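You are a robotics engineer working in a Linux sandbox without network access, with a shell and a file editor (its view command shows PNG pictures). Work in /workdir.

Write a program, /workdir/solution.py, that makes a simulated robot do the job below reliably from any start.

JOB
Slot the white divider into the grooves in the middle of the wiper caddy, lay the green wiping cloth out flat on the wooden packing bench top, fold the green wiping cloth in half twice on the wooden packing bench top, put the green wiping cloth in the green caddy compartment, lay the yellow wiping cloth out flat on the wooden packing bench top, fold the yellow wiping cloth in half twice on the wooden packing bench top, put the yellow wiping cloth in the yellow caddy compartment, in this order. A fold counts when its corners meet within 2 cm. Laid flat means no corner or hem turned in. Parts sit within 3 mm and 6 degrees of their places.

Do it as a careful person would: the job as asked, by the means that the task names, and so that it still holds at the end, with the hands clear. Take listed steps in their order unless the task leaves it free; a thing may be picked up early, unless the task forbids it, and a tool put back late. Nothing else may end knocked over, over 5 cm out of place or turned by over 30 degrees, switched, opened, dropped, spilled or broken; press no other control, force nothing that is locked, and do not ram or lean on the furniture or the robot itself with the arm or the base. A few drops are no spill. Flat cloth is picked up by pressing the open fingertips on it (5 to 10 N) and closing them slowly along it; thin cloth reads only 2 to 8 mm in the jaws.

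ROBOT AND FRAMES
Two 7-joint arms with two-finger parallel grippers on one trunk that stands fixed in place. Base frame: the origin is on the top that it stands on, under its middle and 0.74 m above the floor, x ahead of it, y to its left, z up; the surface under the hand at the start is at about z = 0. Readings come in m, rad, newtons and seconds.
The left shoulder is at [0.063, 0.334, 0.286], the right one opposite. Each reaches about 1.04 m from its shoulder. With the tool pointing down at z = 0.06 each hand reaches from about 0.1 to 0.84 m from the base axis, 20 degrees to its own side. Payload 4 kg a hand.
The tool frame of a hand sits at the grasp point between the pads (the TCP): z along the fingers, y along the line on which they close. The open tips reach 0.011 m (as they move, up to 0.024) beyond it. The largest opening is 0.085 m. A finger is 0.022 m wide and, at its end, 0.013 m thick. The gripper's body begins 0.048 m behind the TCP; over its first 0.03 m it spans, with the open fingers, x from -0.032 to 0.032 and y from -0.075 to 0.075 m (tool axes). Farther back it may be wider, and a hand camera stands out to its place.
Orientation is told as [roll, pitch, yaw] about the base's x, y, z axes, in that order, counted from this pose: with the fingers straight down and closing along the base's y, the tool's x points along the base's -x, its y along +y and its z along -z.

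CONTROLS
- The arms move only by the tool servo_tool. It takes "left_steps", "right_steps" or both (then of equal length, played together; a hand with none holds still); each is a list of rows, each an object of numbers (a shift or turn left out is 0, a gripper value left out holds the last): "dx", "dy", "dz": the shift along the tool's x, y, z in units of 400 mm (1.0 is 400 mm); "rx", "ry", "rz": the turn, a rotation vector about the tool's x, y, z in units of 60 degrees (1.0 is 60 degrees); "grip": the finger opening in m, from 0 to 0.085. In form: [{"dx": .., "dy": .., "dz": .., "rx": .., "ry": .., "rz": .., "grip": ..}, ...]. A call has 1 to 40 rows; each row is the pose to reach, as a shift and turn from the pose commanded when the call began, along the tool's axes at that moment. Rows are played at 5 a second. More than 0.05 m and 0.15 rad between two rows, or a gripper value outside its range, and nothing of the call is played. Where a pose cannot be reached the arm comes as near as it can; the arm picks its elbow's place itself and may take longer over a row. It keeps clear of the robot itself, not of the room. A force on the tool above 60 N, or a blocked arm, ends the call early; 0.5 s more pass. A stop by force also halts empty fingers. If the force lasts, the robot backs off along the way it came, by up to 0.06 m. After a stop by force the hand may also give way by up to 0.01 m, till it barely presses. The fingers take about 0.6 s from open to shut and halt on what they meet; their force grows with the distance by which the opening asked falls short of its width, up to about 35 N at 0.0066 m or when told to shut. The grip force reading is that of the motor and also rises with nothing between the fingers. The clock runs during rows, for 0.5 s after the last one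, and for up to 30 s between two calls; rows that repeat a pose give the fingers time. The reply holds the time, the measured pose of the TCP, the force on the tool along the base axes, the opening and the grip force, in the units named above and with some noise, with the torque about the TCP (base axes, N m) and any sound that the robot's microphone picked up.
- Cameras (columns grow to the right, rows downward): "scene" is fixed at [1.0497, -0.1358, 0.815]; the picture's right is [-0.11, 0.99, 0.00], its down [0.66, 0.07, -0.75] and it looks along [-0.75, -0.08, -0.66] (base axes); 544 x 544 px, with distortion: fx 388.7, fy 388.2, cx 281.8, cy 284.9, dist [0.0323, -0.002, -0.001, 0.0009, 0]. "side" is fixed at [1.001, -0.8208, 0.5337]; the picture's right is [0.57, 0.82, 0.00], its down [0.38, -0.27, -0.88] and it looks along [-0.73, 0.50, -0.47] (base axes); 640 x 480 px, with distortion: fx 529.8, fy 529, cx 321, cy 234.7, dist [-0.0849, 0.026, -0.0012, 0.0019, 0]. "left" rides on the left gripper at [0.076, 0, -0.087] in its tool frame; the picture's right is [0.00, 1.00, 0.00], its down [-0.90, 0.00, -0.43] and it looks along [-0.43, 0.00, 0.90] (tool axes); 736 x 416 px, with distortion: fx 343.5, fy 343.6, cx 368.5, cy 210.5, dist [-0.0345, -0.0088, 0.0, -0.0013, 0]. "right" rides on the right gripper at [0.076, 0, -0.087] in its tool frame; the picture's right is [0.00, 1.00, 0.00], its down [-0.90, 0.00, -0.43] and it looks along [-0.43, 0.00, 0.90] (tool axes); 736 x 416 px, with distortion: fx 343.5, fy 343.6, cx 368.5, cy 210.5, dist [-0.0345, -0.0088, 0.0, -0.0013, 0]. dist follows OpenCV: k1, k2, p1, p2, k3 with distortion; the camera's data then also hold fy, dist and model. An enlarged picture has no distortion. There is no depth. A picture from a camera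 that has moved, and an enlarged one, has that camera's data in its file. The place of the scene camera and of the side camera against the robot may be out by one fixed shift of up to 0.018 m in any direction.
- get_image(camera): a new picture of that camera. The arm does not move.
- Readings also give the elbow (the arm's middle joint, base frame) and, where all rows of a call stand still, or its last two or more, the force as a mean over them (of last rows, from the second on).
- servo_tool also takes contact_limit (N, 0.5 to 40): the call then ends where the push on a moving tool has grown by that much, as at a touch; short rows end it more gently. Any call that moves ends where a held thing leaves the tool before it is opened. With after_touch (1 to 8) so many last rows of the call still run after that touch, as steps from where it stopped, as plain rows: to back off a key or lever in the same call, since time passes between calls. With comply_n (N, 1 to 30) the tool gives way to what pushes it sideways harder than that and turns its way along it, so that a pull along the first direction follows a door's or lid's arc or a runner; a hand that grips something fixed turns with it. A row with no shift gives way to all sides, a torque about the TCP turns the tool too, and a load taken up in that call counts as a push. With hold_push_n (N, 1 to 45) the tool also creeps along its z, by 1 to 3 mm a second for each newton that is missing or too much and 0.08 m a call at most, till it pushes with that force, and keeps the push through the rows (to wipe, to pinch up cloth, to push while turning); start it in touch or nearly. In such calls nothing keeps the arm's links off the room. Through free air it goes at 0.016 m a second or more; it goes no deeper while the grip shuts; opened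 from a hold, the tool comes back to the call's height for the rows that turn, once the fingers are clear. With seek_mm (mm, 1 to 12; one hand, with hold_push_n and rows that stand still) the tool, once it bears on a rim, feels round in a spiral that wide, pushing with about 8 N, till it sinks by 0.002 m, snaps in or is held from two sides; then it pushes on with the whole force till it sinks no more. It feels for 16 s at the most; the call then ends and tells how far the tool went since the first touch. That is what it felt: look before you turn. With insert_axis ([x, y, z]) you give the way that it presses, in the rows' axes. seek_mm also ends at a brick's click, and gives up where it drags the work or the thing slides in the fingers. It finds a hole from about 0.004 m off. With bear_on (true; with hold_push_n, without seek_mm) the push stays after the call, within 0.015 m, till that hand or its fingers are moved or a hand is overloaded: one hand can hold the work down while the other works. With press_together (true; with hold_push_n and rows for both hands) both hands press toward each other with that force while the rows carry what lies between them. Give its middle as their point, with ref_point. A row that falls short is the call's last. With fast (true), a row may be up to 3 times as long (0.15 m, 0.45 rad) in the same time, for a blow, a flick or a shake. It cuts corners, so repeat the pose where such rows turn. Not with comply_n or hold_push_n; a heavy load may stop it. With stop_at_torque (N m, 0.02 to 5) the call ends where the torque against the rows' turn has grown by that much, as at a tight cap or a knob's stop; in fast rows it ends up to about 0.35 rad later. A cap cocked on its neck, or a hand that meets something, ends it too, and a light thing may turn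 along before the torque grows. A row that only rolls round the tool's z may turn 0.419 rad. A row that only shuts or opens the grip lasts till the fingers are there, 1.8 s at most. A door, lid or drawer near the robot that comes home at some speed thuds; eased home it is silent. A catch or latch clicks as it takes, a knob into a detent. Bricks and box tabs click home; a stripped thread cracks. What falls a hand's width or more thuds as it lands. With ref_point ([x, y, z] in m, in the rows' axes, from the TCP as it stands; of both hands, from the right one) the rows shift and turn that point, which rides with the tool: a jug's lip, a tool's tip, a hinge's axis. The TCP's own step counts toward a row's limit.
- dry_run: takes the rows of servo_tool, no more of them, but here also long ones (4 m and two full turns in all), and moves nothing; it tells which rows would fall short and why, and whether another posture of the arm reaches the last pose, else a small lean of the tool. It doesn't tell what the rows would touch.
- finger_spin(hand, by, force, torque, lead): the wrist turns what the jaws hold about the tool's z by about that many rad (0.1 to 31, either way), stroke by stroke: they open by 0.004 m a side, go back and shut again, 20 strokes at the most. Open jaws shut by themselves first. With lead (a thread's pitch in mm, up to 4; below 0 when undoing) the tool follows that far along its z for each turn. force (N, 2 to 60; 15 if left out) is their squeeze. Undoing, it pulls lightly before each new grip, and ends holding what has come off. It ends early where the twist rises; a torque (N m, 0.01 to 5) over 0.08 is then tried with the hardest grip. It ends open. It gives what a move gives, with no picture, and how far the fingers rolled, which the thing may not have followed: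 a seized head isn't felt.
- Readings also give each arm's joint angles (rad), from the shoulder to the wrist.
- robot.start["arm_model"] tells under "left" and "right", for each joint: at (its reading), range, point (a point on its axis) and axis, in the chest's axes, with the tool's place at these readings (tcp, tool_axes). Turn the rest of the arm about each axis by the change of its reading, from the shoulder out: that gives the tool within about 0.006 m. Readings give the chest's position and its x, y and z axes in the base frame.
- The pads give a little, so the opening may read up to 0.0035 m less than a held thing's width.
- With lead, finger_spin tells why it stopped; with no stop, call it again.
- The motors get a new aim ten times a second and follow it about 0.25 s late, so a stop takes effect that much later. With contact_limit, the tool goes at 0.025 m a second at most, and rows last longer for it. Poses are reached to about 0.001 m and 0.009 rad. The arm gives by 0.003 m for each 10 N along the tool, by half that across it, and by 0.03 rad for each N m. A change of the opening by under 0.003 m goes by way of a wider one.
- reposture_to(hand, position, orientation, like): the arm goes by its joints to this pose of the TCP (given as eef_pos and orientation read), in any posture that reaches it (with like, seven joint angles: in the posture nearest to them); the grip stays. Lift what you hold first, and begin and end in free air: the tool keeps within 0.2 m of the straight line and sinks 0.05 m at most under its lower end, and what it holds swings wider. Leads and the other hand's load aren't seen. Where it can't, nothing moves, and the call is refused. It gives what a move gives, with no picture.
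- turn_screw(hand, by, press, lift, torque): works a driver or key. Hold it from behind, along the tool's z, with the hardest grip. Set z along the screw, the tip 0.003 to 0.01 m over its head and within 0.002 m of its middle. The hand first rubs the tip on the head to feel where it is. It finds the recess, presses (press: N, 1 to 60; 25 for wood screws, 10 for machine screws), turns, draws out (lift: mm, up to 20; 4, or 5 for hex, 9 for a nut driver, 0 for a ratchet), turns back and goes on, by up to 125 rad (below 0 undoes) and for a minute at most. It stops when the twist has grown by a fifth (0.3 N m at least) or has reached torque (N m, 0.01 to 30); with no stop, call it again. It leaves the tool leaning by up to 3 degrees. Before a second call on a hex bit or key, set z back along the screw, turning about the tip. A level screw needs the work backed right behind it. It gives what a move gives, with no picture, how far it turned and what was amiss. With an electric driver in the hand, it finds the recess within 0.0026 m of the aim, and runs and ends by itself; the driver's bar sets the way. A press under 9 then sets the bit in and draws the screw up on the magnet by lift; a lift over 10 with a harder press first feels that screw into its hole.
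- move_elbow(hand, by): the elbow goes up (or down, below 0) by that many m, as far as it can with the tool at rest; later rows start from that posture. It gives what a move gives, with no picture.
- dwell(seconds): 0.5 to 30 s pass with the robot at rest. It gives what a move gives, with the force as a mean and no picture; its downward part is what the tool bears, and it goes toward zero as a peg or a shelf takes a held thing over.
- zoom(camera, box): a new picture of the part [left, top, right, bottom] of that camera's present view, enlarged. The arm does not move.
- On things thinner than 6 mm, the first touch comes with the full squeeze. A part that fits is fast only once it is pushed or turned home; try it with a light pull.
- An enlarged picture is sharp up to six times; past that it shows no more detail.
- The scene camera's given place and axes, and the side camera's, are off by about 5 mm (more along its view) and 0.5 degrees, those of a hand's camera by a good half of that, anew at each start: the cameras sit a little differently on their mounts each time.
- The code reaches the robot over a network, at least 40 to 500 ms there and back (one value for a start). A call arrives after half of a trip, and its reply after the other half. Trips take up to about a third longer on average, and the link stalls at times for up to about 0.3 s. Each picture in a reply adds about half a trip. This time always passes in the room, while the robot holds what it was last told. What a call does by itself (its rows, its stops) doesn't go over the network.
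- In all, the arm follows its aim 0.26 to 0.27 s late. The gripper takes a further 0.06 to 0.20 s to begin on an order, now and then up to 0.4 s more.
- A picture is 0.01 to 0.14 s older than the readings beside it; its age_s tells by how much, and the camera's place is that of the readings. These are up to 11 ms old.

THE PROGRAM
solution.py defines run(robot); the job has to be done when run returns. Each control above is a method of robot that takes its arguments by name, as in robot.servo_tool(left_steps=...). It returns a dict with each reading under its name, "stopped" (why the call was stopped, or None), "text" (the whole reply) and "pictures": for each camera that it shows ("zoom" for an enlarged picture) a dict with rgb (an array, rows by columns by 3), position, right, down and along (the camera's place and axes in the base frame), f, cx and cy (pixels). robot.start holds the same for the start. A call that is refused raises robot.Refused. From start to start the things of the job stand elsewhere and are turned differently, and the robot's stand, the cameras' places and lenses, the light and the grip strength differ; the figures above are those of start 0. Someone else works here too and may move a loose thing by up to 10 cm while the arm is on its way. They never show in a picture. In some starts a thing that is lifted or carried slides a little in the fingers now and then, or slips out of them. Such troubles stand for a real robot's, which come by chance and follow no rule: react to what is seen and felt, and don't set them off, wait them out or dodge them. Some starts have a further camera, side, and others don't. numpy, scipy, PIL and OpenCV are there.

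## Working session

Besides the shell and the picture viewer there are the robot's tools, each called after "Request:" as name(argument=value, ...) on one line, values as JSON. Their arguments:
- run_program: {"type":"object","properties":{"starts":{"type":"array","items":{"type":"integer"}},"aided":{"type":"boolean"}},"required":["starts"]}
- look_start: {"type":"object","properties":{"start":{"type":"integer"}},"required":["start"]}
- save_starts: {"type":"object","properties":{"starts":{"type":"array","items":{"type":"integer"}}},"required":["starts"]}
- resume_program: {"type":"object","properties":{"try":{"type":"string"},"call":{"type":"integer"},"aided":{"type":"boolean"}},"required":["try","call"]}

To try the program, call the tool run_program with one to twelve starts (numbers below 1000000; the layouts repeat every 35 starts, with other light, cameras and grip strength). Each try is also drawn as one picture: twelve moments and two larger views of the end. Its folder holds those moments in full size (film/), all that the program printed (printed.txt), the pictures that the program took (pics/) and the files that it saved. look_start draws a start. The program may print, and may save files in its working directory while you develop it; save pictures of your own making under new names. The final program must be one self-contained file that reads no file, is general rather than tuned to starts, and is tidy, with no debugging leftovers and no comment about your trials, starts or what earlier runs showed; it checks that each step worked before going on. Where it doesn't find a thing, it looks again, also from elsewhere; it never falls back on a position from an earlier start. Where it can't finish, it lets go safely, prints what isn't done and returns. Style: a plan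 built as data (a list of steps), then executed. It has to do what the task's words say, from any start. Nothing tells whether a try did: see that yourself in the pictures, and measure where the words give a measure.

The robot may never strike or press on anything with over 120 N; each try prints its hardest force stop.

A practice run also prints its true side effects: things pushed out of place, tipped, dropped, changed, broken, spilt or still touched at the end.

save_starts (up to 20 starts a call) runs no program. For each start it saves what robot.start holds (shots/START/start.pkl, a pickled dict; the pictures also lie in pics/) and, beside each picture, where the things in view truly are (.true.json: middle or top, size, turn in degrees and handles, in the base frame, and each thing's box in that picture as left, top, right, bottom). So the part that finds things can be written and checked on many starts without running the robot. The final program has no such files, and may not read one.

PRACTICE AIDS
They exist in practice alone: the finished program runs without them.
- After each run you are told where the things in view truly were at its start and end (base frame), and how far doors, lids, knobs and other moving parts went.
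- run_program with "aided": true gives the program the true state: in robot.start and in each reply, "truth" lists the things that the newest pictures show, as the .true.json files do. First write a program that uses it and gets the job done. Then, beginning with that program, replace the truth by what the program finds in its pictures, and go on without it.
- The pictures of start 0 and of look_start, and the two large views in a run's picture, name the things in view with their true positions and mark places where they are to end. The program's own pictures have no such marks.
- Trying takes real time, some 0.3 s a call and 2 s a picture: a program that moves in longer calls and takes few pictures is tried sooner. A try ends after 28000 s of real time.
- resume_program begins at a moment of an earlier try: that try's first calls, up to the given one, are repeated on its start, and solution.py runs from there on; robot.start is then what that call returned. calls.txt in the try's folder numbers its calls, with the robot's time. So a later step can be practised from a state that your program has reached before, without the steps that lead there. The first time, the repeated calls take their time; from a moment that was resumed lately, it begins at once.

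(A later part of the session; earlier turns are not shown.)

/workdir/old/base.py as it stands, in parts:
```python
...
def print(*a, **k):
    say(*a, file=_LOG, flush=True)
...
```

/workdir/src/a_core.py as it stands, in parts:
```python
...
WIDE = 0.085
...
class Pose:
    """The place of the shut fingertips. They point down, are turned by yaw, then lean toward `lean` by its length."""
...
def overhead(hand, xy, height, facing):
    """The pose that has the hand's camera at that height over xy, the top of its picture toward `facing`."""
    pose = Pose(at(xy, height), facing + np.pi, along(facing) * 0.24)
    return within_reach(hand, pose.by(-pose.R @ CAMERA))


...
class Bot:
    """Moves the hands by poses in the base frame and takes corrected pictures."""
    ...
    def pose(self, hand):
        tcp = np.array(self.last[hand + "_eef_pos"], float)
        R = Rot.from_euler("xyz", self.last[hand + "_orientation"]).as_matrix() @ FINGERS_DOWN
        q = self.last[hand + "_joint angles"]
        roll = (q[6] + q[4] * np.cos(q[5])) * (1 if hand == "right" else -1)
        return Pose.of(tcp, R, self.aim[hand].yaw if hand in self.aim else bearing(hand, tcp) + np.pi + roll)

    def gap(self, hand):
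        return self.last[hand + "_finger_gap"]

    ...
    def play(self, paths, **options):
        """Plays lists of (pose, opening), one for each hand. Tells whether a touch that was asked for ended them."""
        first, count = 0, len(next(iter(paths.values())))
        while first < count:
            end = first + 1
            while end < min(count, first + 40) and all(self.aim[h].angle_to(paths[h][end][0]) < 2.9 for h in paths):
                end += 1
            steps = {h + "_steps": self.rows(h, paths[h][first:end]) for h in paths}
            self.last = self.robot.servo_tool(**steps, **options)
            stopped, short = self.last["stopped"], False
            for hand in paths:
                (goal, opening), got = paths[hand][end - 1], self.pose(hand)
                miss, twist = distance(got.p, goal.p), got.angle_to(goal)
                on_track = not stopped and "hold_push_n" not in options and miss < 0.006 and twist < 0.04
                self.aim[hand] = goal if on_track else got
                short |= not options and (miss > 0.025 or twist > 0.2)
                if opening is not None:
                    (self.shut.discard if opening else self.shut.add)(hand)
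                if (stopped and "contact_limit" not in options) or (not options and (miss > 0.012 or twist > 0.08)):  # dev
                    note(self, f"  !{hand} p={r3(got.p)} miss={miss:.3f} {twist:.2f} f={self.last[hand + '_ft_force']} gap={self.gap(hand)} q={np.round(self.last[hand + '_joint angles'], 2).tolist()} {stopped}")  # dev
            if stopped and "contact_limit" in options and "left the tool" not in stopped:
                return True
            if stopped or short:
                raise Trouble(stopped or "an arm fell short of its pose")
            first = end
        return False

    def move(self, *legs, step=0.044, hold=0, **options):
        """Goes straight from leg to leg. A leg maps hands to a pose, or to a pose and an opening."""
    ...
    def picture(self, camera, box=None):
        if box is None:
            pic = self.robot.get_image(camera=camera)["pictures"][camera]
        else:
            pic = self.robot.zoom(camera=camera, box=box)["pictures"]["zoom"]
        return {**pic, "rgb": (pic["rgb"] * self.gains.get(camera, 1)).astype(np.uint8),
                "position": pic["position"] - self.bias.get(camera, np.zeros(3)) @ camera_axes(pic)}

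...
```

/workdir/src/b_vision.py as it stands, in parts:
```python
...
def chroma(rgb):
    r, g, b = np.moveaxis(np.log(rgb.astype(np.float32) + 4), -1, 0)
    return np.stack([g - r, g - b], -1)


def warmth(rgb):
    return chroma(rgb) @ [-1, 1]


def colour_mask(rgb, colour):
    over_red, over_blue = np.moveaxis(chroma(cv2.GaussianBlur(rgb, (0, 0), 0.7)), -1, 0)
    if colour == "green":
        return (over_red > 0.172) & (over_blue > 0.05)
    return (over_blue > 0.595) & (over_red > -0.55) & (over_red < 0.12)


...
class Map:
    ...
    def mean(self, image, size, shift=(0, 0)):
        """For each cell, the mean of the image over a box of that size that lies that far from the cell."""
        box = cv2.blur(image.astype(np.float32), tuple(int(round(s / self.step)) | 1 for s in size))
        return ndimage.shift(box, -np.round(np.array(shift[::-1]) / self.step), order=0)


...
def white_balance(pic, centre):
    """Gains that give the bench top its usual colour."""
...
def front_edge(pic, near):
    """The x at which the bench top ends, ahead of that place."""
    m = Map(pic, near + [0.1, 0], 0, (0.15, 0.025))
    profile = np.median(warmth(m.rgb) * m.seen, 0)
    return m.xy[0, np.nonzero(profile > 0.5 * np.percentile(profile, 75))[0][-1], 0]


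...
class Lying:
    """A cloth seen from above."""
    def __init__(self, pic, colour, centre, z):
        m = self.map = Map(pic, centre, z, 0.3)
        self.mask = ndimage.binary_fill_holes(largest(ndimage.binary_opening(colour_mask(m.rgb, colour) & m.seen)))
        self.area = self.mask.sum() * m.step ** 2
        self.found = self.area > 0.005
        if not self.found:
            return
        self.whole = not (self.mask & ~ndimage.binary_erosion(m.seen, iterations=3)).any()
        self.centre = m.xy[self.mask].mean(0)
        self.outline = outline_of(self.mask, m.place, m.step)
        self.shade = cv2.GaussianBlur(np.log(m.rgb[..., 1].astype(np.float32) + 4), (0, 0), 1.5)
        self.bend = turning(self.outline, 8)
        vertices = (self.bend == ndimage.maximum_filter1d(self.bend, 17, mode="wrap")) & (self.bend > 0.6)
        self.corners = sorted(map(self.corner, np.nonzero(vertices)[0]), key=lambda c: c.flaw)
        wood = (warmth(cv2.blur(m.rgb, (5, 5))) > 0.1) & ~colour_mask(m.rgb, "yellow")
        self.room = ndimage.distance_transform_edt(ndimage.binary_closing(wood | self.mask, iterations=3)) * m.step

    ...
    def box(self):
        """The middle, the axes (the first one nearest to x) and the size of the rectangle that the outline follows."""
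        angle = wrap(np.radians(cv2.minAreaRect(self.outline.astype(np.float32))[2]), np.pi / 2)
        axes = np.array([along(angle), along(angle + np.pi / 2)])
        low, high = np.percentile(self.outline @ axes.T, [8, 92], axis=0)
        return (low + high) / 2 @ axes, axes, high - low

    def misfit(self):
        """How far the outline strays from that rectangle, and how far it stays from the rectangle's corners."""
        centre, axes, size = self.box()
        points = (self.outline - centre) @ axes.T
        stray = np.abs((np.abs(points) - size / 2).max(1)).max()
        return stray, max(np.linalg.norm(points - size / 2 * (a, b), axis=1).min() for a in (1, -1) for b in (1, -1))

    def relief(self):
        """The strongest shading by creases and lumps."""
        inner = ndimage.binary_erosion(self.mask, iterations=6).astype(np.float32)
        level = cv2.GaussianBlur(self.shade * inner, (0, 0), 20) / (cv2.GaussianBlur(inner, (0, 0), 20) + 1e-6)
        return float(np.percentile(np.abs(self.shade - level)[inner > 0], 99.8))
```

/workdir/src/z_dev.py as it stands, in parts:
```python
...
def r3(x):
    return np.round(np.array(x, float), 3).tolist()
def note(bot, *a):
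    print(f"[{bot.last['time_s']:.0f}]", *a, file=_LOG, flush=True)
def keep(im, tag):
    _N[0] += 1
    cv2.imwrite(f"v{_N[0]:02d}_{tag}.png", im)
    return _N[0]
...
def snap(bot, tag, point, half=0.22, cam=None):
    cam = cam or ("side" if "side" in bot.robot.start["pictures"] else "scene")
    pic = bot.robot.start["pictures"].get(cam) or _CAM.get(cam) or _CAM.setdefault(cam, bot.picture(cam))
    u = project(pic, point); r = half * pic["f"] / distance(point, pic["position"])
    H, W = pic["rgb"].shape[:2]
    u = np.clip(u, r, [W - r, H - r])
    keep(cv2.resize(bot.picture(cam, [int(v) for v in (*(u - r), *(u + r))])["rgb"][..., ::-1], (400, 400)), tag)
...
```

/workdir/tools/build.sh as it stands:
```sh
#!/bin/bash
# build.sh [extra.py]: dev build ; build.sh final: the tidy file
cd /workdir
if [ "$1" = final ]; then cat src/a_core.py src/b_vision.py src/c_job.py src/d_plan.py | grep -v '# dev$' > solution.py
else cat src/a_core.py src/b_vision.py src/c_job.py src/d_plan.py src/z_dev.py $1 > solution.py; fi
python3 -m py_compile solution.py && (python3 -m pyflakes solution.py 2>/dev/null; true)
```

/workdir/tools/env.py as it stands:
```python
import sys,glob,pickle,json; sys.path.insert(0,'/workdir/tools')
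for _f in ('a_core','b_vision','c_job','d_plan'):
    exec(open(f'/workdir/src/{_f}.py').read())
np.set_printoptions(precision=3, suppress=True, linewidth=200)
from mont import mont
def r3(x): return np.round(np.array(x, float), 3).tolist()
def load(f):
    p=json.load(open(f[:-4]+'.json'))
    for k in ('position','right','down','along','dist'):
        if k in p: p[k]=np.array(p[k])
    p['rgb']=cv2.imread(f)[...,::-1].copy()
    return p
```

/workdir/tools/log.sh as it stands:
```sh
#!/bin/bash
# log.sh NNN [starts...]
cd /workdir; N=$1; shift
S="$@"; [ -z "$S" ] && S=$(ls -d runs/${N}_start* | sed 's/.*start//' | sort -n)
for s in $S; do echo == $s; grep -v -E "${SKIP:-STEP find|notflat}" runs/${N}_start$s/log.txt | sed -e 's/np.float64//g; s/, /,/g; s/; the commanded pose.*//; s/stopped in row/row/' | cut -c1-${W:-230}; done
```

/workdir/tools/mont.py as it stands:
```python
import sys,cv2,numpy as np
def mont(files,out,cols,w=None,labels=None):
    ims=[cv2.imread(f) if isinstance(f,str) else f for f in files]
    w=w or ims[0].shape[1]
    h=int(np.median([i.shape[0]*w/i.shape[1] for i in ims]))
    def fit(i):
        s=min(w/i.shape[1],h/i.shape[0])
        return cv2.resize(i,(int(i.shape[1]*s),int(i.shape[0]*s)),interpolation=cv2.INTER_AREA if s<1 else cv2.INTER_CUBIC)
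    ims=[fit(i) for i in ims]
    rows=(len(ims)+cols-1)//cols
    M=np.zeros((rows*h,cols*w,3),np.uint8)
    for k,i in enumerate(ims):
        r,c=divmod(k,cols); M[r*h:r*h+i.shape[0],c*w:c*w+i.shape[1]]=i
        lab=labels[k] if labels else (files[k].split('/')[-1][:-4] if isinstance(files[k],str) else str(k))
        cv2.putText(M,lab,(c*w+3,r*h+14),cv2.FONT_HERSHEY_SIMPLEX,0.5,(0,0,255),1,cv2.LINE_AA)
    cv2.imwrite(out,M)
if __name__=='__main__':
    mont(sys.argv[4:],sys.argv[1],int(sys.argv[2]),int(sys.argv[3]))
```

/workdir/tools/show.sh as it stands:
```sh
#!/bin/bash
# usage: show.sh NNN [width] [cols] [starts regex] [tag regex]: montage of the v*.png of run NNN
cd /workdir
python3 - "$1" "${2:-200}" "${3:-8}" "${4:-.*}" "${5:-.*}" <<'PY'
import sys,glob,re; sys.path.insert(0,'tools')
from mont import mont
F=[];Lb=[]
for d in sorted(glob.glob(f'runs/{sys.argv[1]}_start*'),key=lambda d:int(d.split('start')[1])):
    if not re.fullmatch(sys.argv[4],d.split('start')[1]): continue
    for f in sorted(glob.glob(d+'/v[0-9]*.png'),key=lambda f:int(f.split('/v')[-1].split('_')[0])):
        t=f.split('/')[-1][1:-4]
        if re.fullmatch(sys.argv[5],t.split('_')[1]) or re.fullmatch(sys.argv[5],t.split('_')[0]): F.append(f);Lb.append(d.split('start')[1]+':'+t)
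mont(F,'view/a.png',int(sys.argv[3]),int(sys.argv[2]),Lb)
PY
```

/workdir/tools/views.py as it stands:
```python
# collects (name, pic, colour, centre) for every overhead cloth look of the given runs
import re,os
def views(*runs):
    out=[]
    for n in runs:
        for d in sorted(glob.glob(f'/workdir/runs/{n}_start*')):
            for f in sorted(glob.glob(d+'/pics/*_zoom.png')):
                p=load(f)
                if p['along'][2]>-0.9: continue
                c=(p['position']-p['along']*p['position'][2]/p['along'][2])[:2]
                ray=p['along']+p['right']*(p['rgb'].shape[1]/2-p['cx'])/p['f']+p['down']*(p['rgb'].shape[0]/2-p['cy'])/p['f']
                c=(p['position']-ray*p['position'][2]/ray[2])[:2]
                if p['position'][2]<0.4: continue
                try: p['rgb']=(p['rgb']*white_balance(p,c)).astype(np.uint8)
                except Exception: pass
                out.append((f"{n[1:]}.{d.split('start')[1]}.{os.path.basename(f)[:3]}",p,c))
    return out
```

View /workdir/view/a.png

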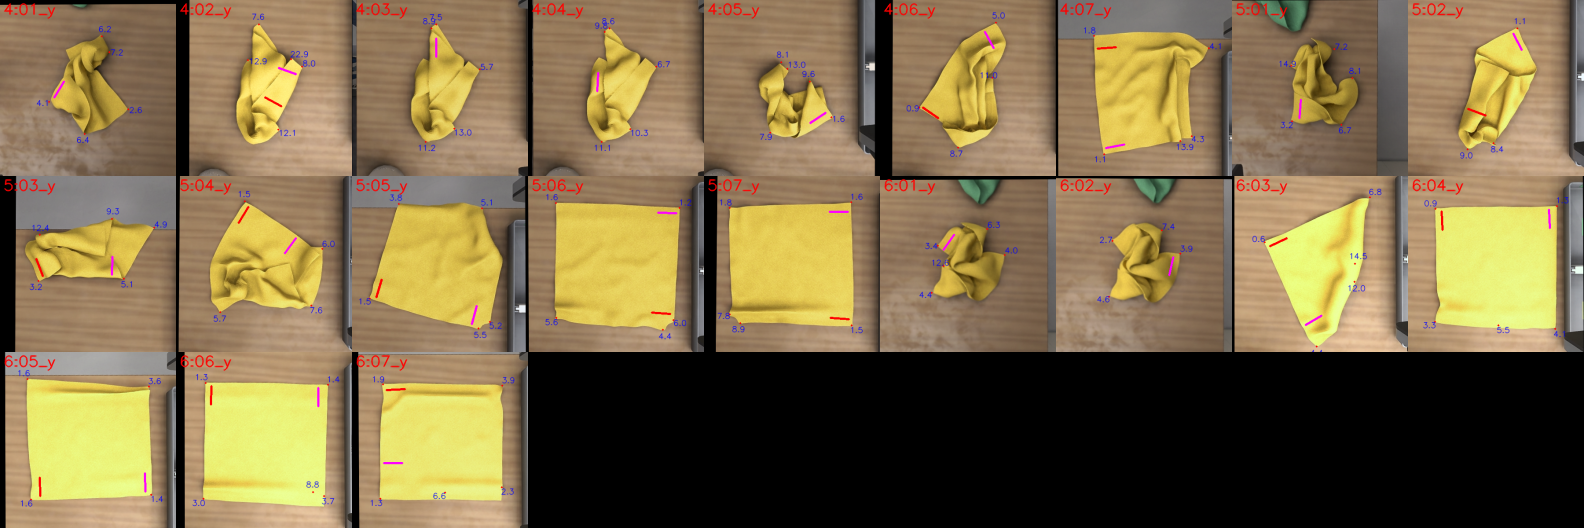

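```bash
cd /workdir
grep -E "divider \[|in \[" runs/029_start5/log.txt | cut -c1-90; sed -n 14,40p runs/029_start5/calls.txt | tr '\n' ';' | sed 's/servo_tool/S/g'; ls runs/029_start5/film; python3 tools/mont.py 2>&1 | head -3; python3 - <<'E'
import sys,glob; sys.path.insert(0,'/workdir/tools')
from mont import mont
F=sorted(glob.glob('/workdir/runs/029_start5/film/*.png'))[:6]
mont(F,'/workdir/view/a.png',3,520,[f[-12:] for f in F])
E
```

```text
[45] divider [0.3903, 0.0874, -19.5427, 0.179, 0.0159]
[61] in [0.342, -0.081, 0.051] [-0.1, 0.3, -0.6]
[91] divider [0.3945, 0.0864, -20.0926, 0.1802, 0.016]
[104] in [0.344, -0.087, 0.067] [0.1, -0.7, -0.1]
[128] divider [0.3955, 0.0873, 159.6625, 0.1798, 0.016]
[141] in [0.343, -0.087, 0.057] [-0.4, 0.6, -0.4]
[169] divider [0.3981, 0.0866, 159.5942, 0.1798, 0.016]
[184] in [0.346, -0.083, 0.051] [0.3, 0.0, 2.6]
[209] divider [0.3974, 0.0863, 159.3863, 0.179, 0.0159]
[225] in [0.345, -0.081, 0.049] [-0.6, -0.2, 1.2]
[254] divider [0.4003, 0.0857, 159.0749, 0.1791, 0.016]
[271] in [0.345, -0.085, 0.015] [-0.4, -0.6, 0.5]
[276] divider [0.3448, -0.0827, -90.1849, 0.179, 0.0158]
14 39.2 s get_image;15 45.3 s S;16 45.4 s get_image;17 48.7 s S;18 48.8 s get_image;19 50.0 s S;20 52.1 s S;21 53.4 s S;22 56.7 s S;23 58.2 s S;24 59.6 s S;25 61.0 s S;26 62.0 s S;27 64.9 s S;28 67.2 s S;29 68.3 s S;30 69.5 s S;31 70.8 s S;32 74.6 s S;33 75.5 s S;34 76.3 s S;35 79.2 s reposture_to;36 82.6 s S;37 82.8 s get_image;38 85.0 s reposture_to;39 91.0 s S;40 91.2 s get_image;00_0s.png
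01_26s.png
02_58s.png
03_83s.png
04_110s.png
05_145s.png
06_192s.png
07_238s.png
08_301s.png
09_380s.png
10_478s.png
11_570s.png
Traceback (most recent call last):
  File "/workdir/tools/mont.py", line 18, in <module>
    mont(sys.argv[4:],sys.argv[1],int(sys.argv[2]),int(sys.argv[3]))
```

View /workdir/view/a.png

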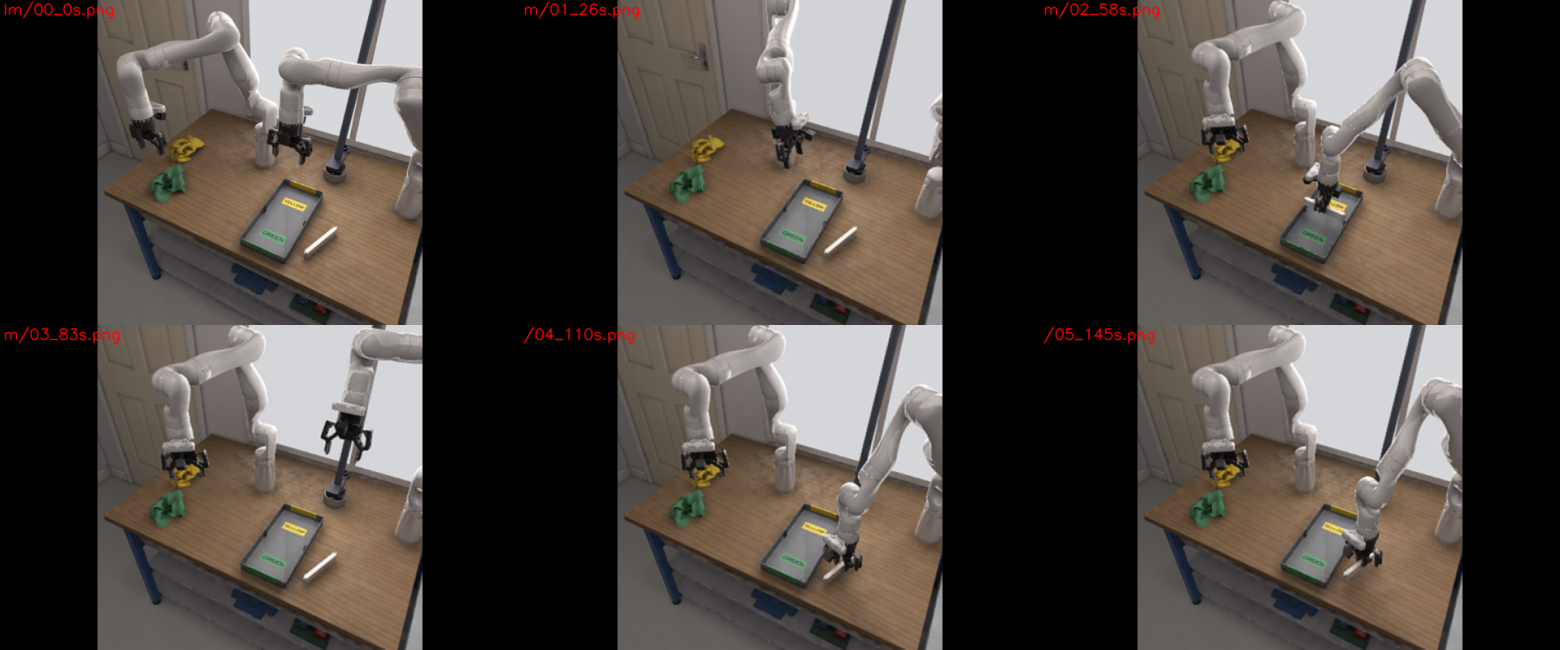

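```bash
cd /workdir; cat /tmp/xlib.py - > /tmp/x2.py <<'E'
def _run(robot):
    bot = Bot(robot)
    p = bot.aim["left"].p
    note(bot, r3(p), bot.gap("left"), bot.last["left_moment"], bot.last["left_finger_force"])
    snap(bot, "s", p, 0.11, cam="scene")
    keep(bot.picture("left")["rgb"][:, 160:576, ::-1], "hand")
    note(bot, [(t["name"], t.get("middle"), t.get("turn"), t.get("size")) for t in bot.robot.get_image(camera="scene")["truth"] if "divider" in t["name"]])
    bot.move({"right": (Pose((0.55, -0.085, 0.16), 0, (-0.9, 0)), WIDE)}) if False else None
    bot.move({"right": (overhead("right", (0.46, -0.2), 0.33, np.pi / 2), WIDE)}, hold=1)
    keep(bot.picture("right")["rgb"][:, 100:516, ::-1], "right")
E
tools/build.sh /tmp/x2.py; sed -n 44,50p runs/029_start5/calls.txt | tr '\n' ';'
```

```text
44 98.0 s servo_tool;45 99.2 s servo_tool;46 102.5 s servo_tool;47 103.9 s servo_tool;48 104.7 s servo_tool;49 107.6 s servo_tool;50 109.3 s servo_tool;
```

Request:
resume_program(try="029_start5", call=22, aided=true)

```text
start 5: the program ran to its end; ended at 60 s after 6 calls; force stops 0; side effects: wc divider is still touched; picture: runs/030_start5/film.png
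truly, at the start (base frame, m): white divider middle [0.391, 0.087, 0.018], turned -20.0 degrees; green wiping cloth middle [0.406, -0.623, 0.019]; wooden packing bench top top [0.17, -0.225, 0.0], turned -90.0 degrees; green caddy compartment top [0.44, -0.085, 0.004], turned 90.0 degrees; yellow wiping cloth middle [0.176, -0.71, 0.021]; yellow caddy compartment top [0.25, -0.085, 0.004], turned 90.0 degrees; wiper caddy middle [0.345, -0.085, 0.02], turned 90.0 degrees
truly, at the end (base frame, m): white divider middle [0.341, -0.089, 0.078], turned -90.0 degrees; green wiping cloth middle [0.406, -0.623, 0.019]; wooden packing bench top top [0.17, -0.225, 0.0], turned -90.0 degrees; green caddy compartment top [0.44, -0.085, 0.004], turned 90.0 degrees; yellow wiping cloth middle [0.176, -0.71, 0.021]; yellow caddy compartment top [0.25, -0.085, 0.004], turned 90.0 degrees; wiper caddy middle [0.345, -0.085, 0.02], turned 90.0 degrees; white crossbar middle [0.402, -0.111, -0.199], turned 90.0 degrees; white crossbar middle [0.402, -0.059, -0.199], turned 93.0 degrees; guide trough middle [0.298, -0.085, -0.2], turned 90.0 degrees; white crossbar middle [0.402, -0.163, -0.199], turned 86.0 degrees; white crossbar middle [0.402, -0.007, -0.199], turned 86.0 degrees; chain kit board middle [0.31, -0.085, -0.215], turned 90.0 degrees; white crossbar middle [0.402, -0.215, -0.199], turned 93.0 degrees; white crossbar middle [0.402, 0.045, -0.199], turned 90.0 degrees; loose chain link middle [0.305, -0.4, -0.193], turned 85.0 degrees
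truly, parts that move: filler tool head slides from 0 (shut) to 40 (open) mm: 0 at the start, 0 to 0 on the way, 0 at the end
```

```bash
cd /workdir; tools/log.sh 030; tools/show.sh 030 420 3
```

```text
== 5
[57] [0.341,-0.087,0.073] 0.0161 [-0.01,0.01,0.01] 29.6
[57] [('white divider',None,None,[0.178,0.016,0.036])]
```

View /workdir/view/a.png

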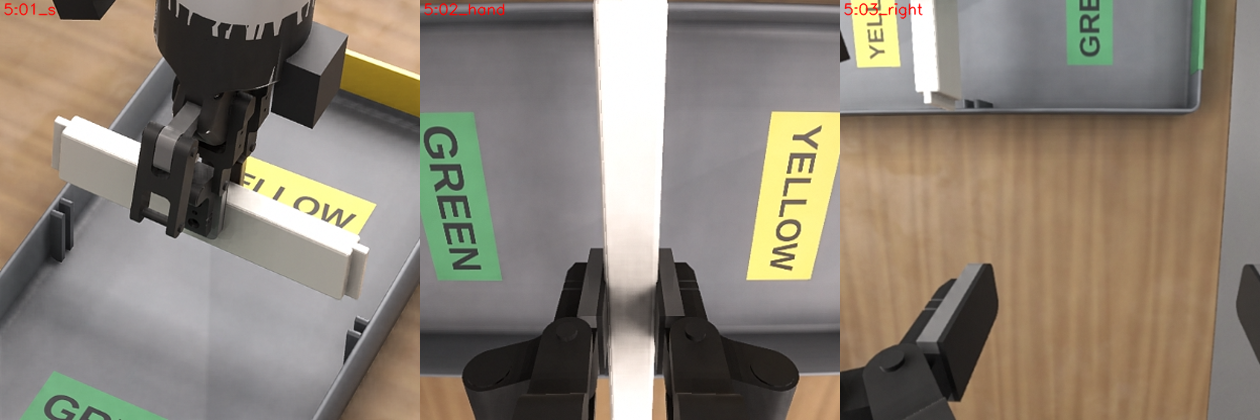

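```bash
cd /workdir; cat /tmp/xlib.py - > /tmp/x2.py <<'E'
def _run(robot):
    bot = Bot(robot)
    note(bot, robot.start["text"][:900])
    for k in range(2):
        bot.last = robot.servo_tool(left_steps=[{"dx": 0.0}] * 2)
        p = bot.pose("left"); note(bot, np.round(p.p, 4).tolist(), r3(p.yaw), r3(p.lean), bot.last["left_joint angles"], bot.last["text"][:150])
E
tools/build.sh /tmp/x2.py
```

```text
(no output)
```

Request:
resume_program(try="029_start5", call=22)

```text
start 5: the program ran to its end; ended at 59 s after 2 calls; force stops 0; side effects: wc divider is still touched; picture: runs/031_start5/film.png
truly, at the start (base frame, m): white divider middle [0.391, 0.087, 0.018], turned -20.0 degrees; green wiping cloth middle [0.406, -0.623, 0.019]; wooden packing bench top top [0.17, -0.225, 0.0], turned -90.0 degrees; green caddy compartment top [0.44, -0.085, 0.004], turned 90.0 degrees; yellow wiping cloth middle [0.176, -0.71, 0.021]; yellow caddy compartment top [0.25, -0.085, 0.004], turned 90.0 degrees; wiper caddy middle [0.345, -0.085, 0.02], turned 90.0 degrees
truly, at the end (base frame, m): white divider middle [0.341, -0.089, 0.078], turned -90.0 degrees; green wiping cloth middle [0.406, -0.623, 0.019]; wooden packing bench top top [0.17, -0.225, 0.0], turned -90.0 degrees; green caddy compartment top [0.44, -0.085, 0.004], turned 90.0 degrees; yellow wiping cloth middle [0.176, -0.71, 0.021]; yellow caddy compartment top [0.25, -0.085, 0.004], turned 90.0 degrees; wiper caddy middle [0.345, -0.085, 0.02], turned 90.0 degrees; white crossbar middle [0.402, -0.111, -0.199], turned 90.0 degrees; white crossbar middle [0.402, -0.059, -0.199], turned 93.0 degrees; guide trough middle [0.298, -0.085, -0.2], turned 90.0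 degrees; white crossbar middle [0.402, -0.163, -0.199], turned 86.0 degrees; white crossbar middle [0.402, -0.007, -0.199], turned 86.0 degrees; chain kit board middle [0.31, -0.085, -0.215], turned 90.0 degrees; white crossbar middle [0.402, -0.215, -0.199], turned 93.0 degrees; white crossbar middle [0.402, 0.045, -0.199], turned 90.0 degrees; loose chain link middle [0.305, -0.4, -0.193], turned 85.0 degrees
```

```bash
cd /workdir; W=900 tools/log.sh 031
```

```text
== 5
[57] time_s: 56.6
left_eef_pos: [0.3412,-0.0856,0.097]
left_orientation: [0.004,0.047,1.569]
left_ft_force: [-0.9,0.7,-0.1]
left_moment: [-0.01,0.01,0.01]
left_finger_gap: 0.0161
left_finger_force: 29.6
left_joint angles: [0.838,0.674,-0.185,1.646,0.12,0.798,0.51]
left_elbow: [0.2382,0.1395,0.6163]
right_eef_pos: [0.4993,-0.3803,0.3432]
right_orientation: [-0.004,0.0,-2.543]
right_ft_force: [-0.2,0.4,0.5]
right_moment: [0.0,0.02,-0.02]
right_finger_gap: 0.0853
right_finger_force: 0.1
right_joint angles: [0.073,0.314,0.276,1.37,-0.086,1.471,0.798]
right_elbow: [0.1927,-0.3241,0.6856]
left joints allow a turn about the tool's z of: [3.316,-4.538]
chest position: [0.0001,-0.0,0.2857]
chest axes: [[1.0,0.0,0.0],[0.0,1.0,0.0],[0.0,0.0,1.0]]
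[58] [0.3412,-0.0866,0.0733] 1.569 [-0.004,-0.047] [0.838,0.672,-0.185,1.646,0.12,0.798,0.51] time_s: 57.6
left_eef_pos: [0.3413,-0.0855,0.0973]
left_orientation: [0.004,0.047,1.569]
left_ft_force: [0.4,0.2,-0.1]
left_mean force: [0.17,0
[59] [0.3412,-0.0866,0.0732] 1.569 [-0.004,-0.047] [0.838,0.672,-0.185,1.646,0.12,0.798,0.51] time_s: 58.7
left_eef_pos: [0.3413,-0.0855,0.0972]
left_orientation: [0.004,0.047,1.569]
left_ft_force: [-0.8,-0.3,-0.3]
left_mean force: [-0.11
```

```bash
cd /workdir; grep -h "caddy \[" runs/029_*/log.txt | cut -c1-60; python3 - <<'E'
exec(open('/workdir/tools/env.py').read()); exec(open('/workdir/tools/views.py').read())
V=views('029'); pickle.dump(V,open('/tmp/views_y.pkl','wb'))
for n,p,c in V:
    v=Lying(p,'yellow',c,0.002)
    if not v.found or v.area<0.06: continue
    m=v.map; C=chroma(cv2.GaussianBlur(m.rgb,(0,0),0.7)); ins=ndimage.binary_erosion(v.mask,iterations=4); out=~ndimage.binary_dilation(v.mask,iterations=35)&m.seen&(warmth(m.rgb)>0.2)
    print(n,'cloth',np.percentile(C[ins],[0.5,50,99.5],axis=0).T.round(2).tolist(),np.median(m.rgb[ins],0),'wood',np.percentile(C[out],[50,99.5],axis=0).T.round(2).tolist(), r3(v.misfit()))
E
python3 - <<'E'
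import cv2,numpy as np
d='/workdir/runs/029_start'
cv2.imwrite('/workdir/view/a.png',np.hstack([cv2.imread(d+f+'_y.png')[30:370,30:370] for f in ('6/v04','6/v06','5/v06','5/v07')]))
E
```

```text
[31] caddy [0.345, 0.315] -0.001 edge 0.575 [0.395, 0.04] 0.
[25] caddy [0.344, -0.084] 0.0 edge 0.571 [0.391, 0.191] 0.9
[34] caddy [0.345, -0.084] -0.001 edge 0.571 [0.391, 0.191] 
[25] caddy [0.345, -0.086] 0.003 edge 0.569 [0.389, 0.19] 0.
29.5.238 cloth [[-0.17, -0.12, -0.09], [0.76, 0.87, 0.98]] [221. 196.  79.] wood [[-0.18, -0.14], [0.24, 0.29]] [0.045, 0.062]
```

View /workdir/view/a.png

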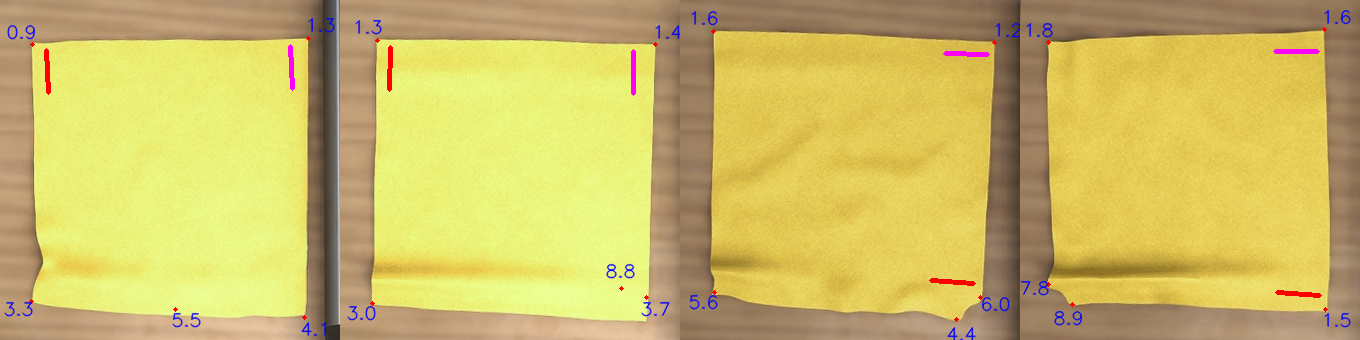

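```bash
cd /workdir; cat > tools/views.py <<'E'
# collects (name, pic, centre) for every overhead cloth look of the given runs
import re,os
def views(*runs):
    out=[]
    for n in runs:
        for d in sorted(glob.glob(f'/workdir/runs/{n}_start*')):
            G={}
            for h,c in (('left',(0.35,0.11)),('right',(0.33,-0.22))):
                p=load(sorted(glob.glob(d+f'/pics/*_{h}.png'))[1]); G[h]=white_balance(p,c)
            for f in sorted(glob.glob(d+'/pics/*_zoom.png')):
                p=load(f)
                if p['along'][2]>-0.75 or not 0.4<p['position'][2]<0.7: continue
                ray=p['along']+p['right']*(p['rgb'].shape[1]/2-p['cx'])/p['f']+p['down']*(p['rgb'].shape[0]/2-p['cy'])/p['f']
                c=(p['position']-ray*p['position'][2]/ray[2])[:2]
                p['rgb']=(p['rgb']*G['left' if c[1]>0.12 else 'right']).astype(np.uint8)
                out.append((f"{n[1:]}.{d.split('start')[1]}.{os.path.basename(f)[:3]}",p,c))
    return out
E
python3 - <<'E'
p='/workdir/src/b_vision.py'; s=open(p).read()
s=s.replace("return (over_blue > 0.595) & (over_red > -0.55) & (over_red < 0.12)","return (over_blue + 0.8 * over_red > 0.4) & (over_blue > 0.42) & (over_red < 0.17)")
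s=s.replace("np.log(m.rgb[..., 1].astype(np.float32) + 4), (0, 0), 1.5)","np.log(m.rgb.astype(np.float32) + 4).mean(-1), (0, 0), 1.5)")
open(p,'w').write(s)
exec(open('/workdir/tools/env.py').read()); exec(open('/workdir/tools/views.py').read())
V=views('029'); pickle.dump(V,open('/tmp/views_y.pkl','wb'))
for n,p,c in V:
    v=Lying(p,'yellow',c,0.002)
    if not v.found or v.area<0.06: continue
    m=v.map; C=chroma(cv2.GaussianBlur(m.rgb,(0,0),0.7)); S=C@[0.8,1]; ins=ndimage.binary_erosion(v.mask,iterations=4); out=~ndimage.binary_dilation(v.mask,iterations=4)&m.seen&(warmth(m.rgb)>0.2)
    print(n,'cloth',r3(np.percentile(S[ins],[0.1,50])),r3(C[ins].min(0)),r3(C[ins].max(0)),'wood',r3(np.percentile(S[out],[50,99.9])),r3(v.box()[2]), r3(v.misfit()),r3(v.relief()), r3(front_edge(p,np.array([0.45,c[1]+0.17]))))
t=json.load(open(glob.glob('/workdir/shots/1/pics/*scene.true.json')[0]))
print([o for o in (t if isinstance(t,list) else t['things']) if 'bench' in o['name']])
E
```

```text
29.5.238 cloth [0.675, 0.77] [-0.199, 0.716] [-0.074, 1.069] wood [0.086, 0.149] [0.262, 0.272] [0.045, 0.063] 0.257 0.571
29.5.251 cloth [0.639, 0.753] [-0.191, 0.658] [-0.06, 1.033] wood [0.088, 0.151] [0.276, 0.278] [0.011, 0.015] 0.251 0.571
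29.5.265 cloth [0.636, 0.755] [-0.23, 0.663] [-0.042, 1.116] wood [0.085, 0.149] [0.274, 0.28] [0.014, 0.02] 0.384 0.57
29.6.095 cloth [0.59, 0.707] [-0.149, 0.51] [0.073, 0.953] wood [0.106, 0.158] [0.276, 0.275] [0.011, 0.013] 0.115 0.568
29.6.110 cloth [0.622, 0.729] [-0.194, 0.549] [0.077, 1.15] wood [0.096, 0.16] [0.269, 0.279] [0.018, 0.018] 0.36 0.568
29.6.125 cloth [0.587, 0.714] [-0.174, 0.513] [0.08, 0.992] wood [0.103, 0.425] [0.275, 0.277] [0.006, 0.007] 0.183 0.568
29.6.138 cloth [0.559, 0.684] [-0.179, 0.519] [0.041, 1.02] wood [0.102, 0.156] [0.264, 0.278] [0.006, 0.006] 0.284 0.568
[{'name': 'wooden packing bench top', 'top': [0.17, -0.225, 0.0], 'size': [1.23, 0.78], 'yaw': -90.0}]
```

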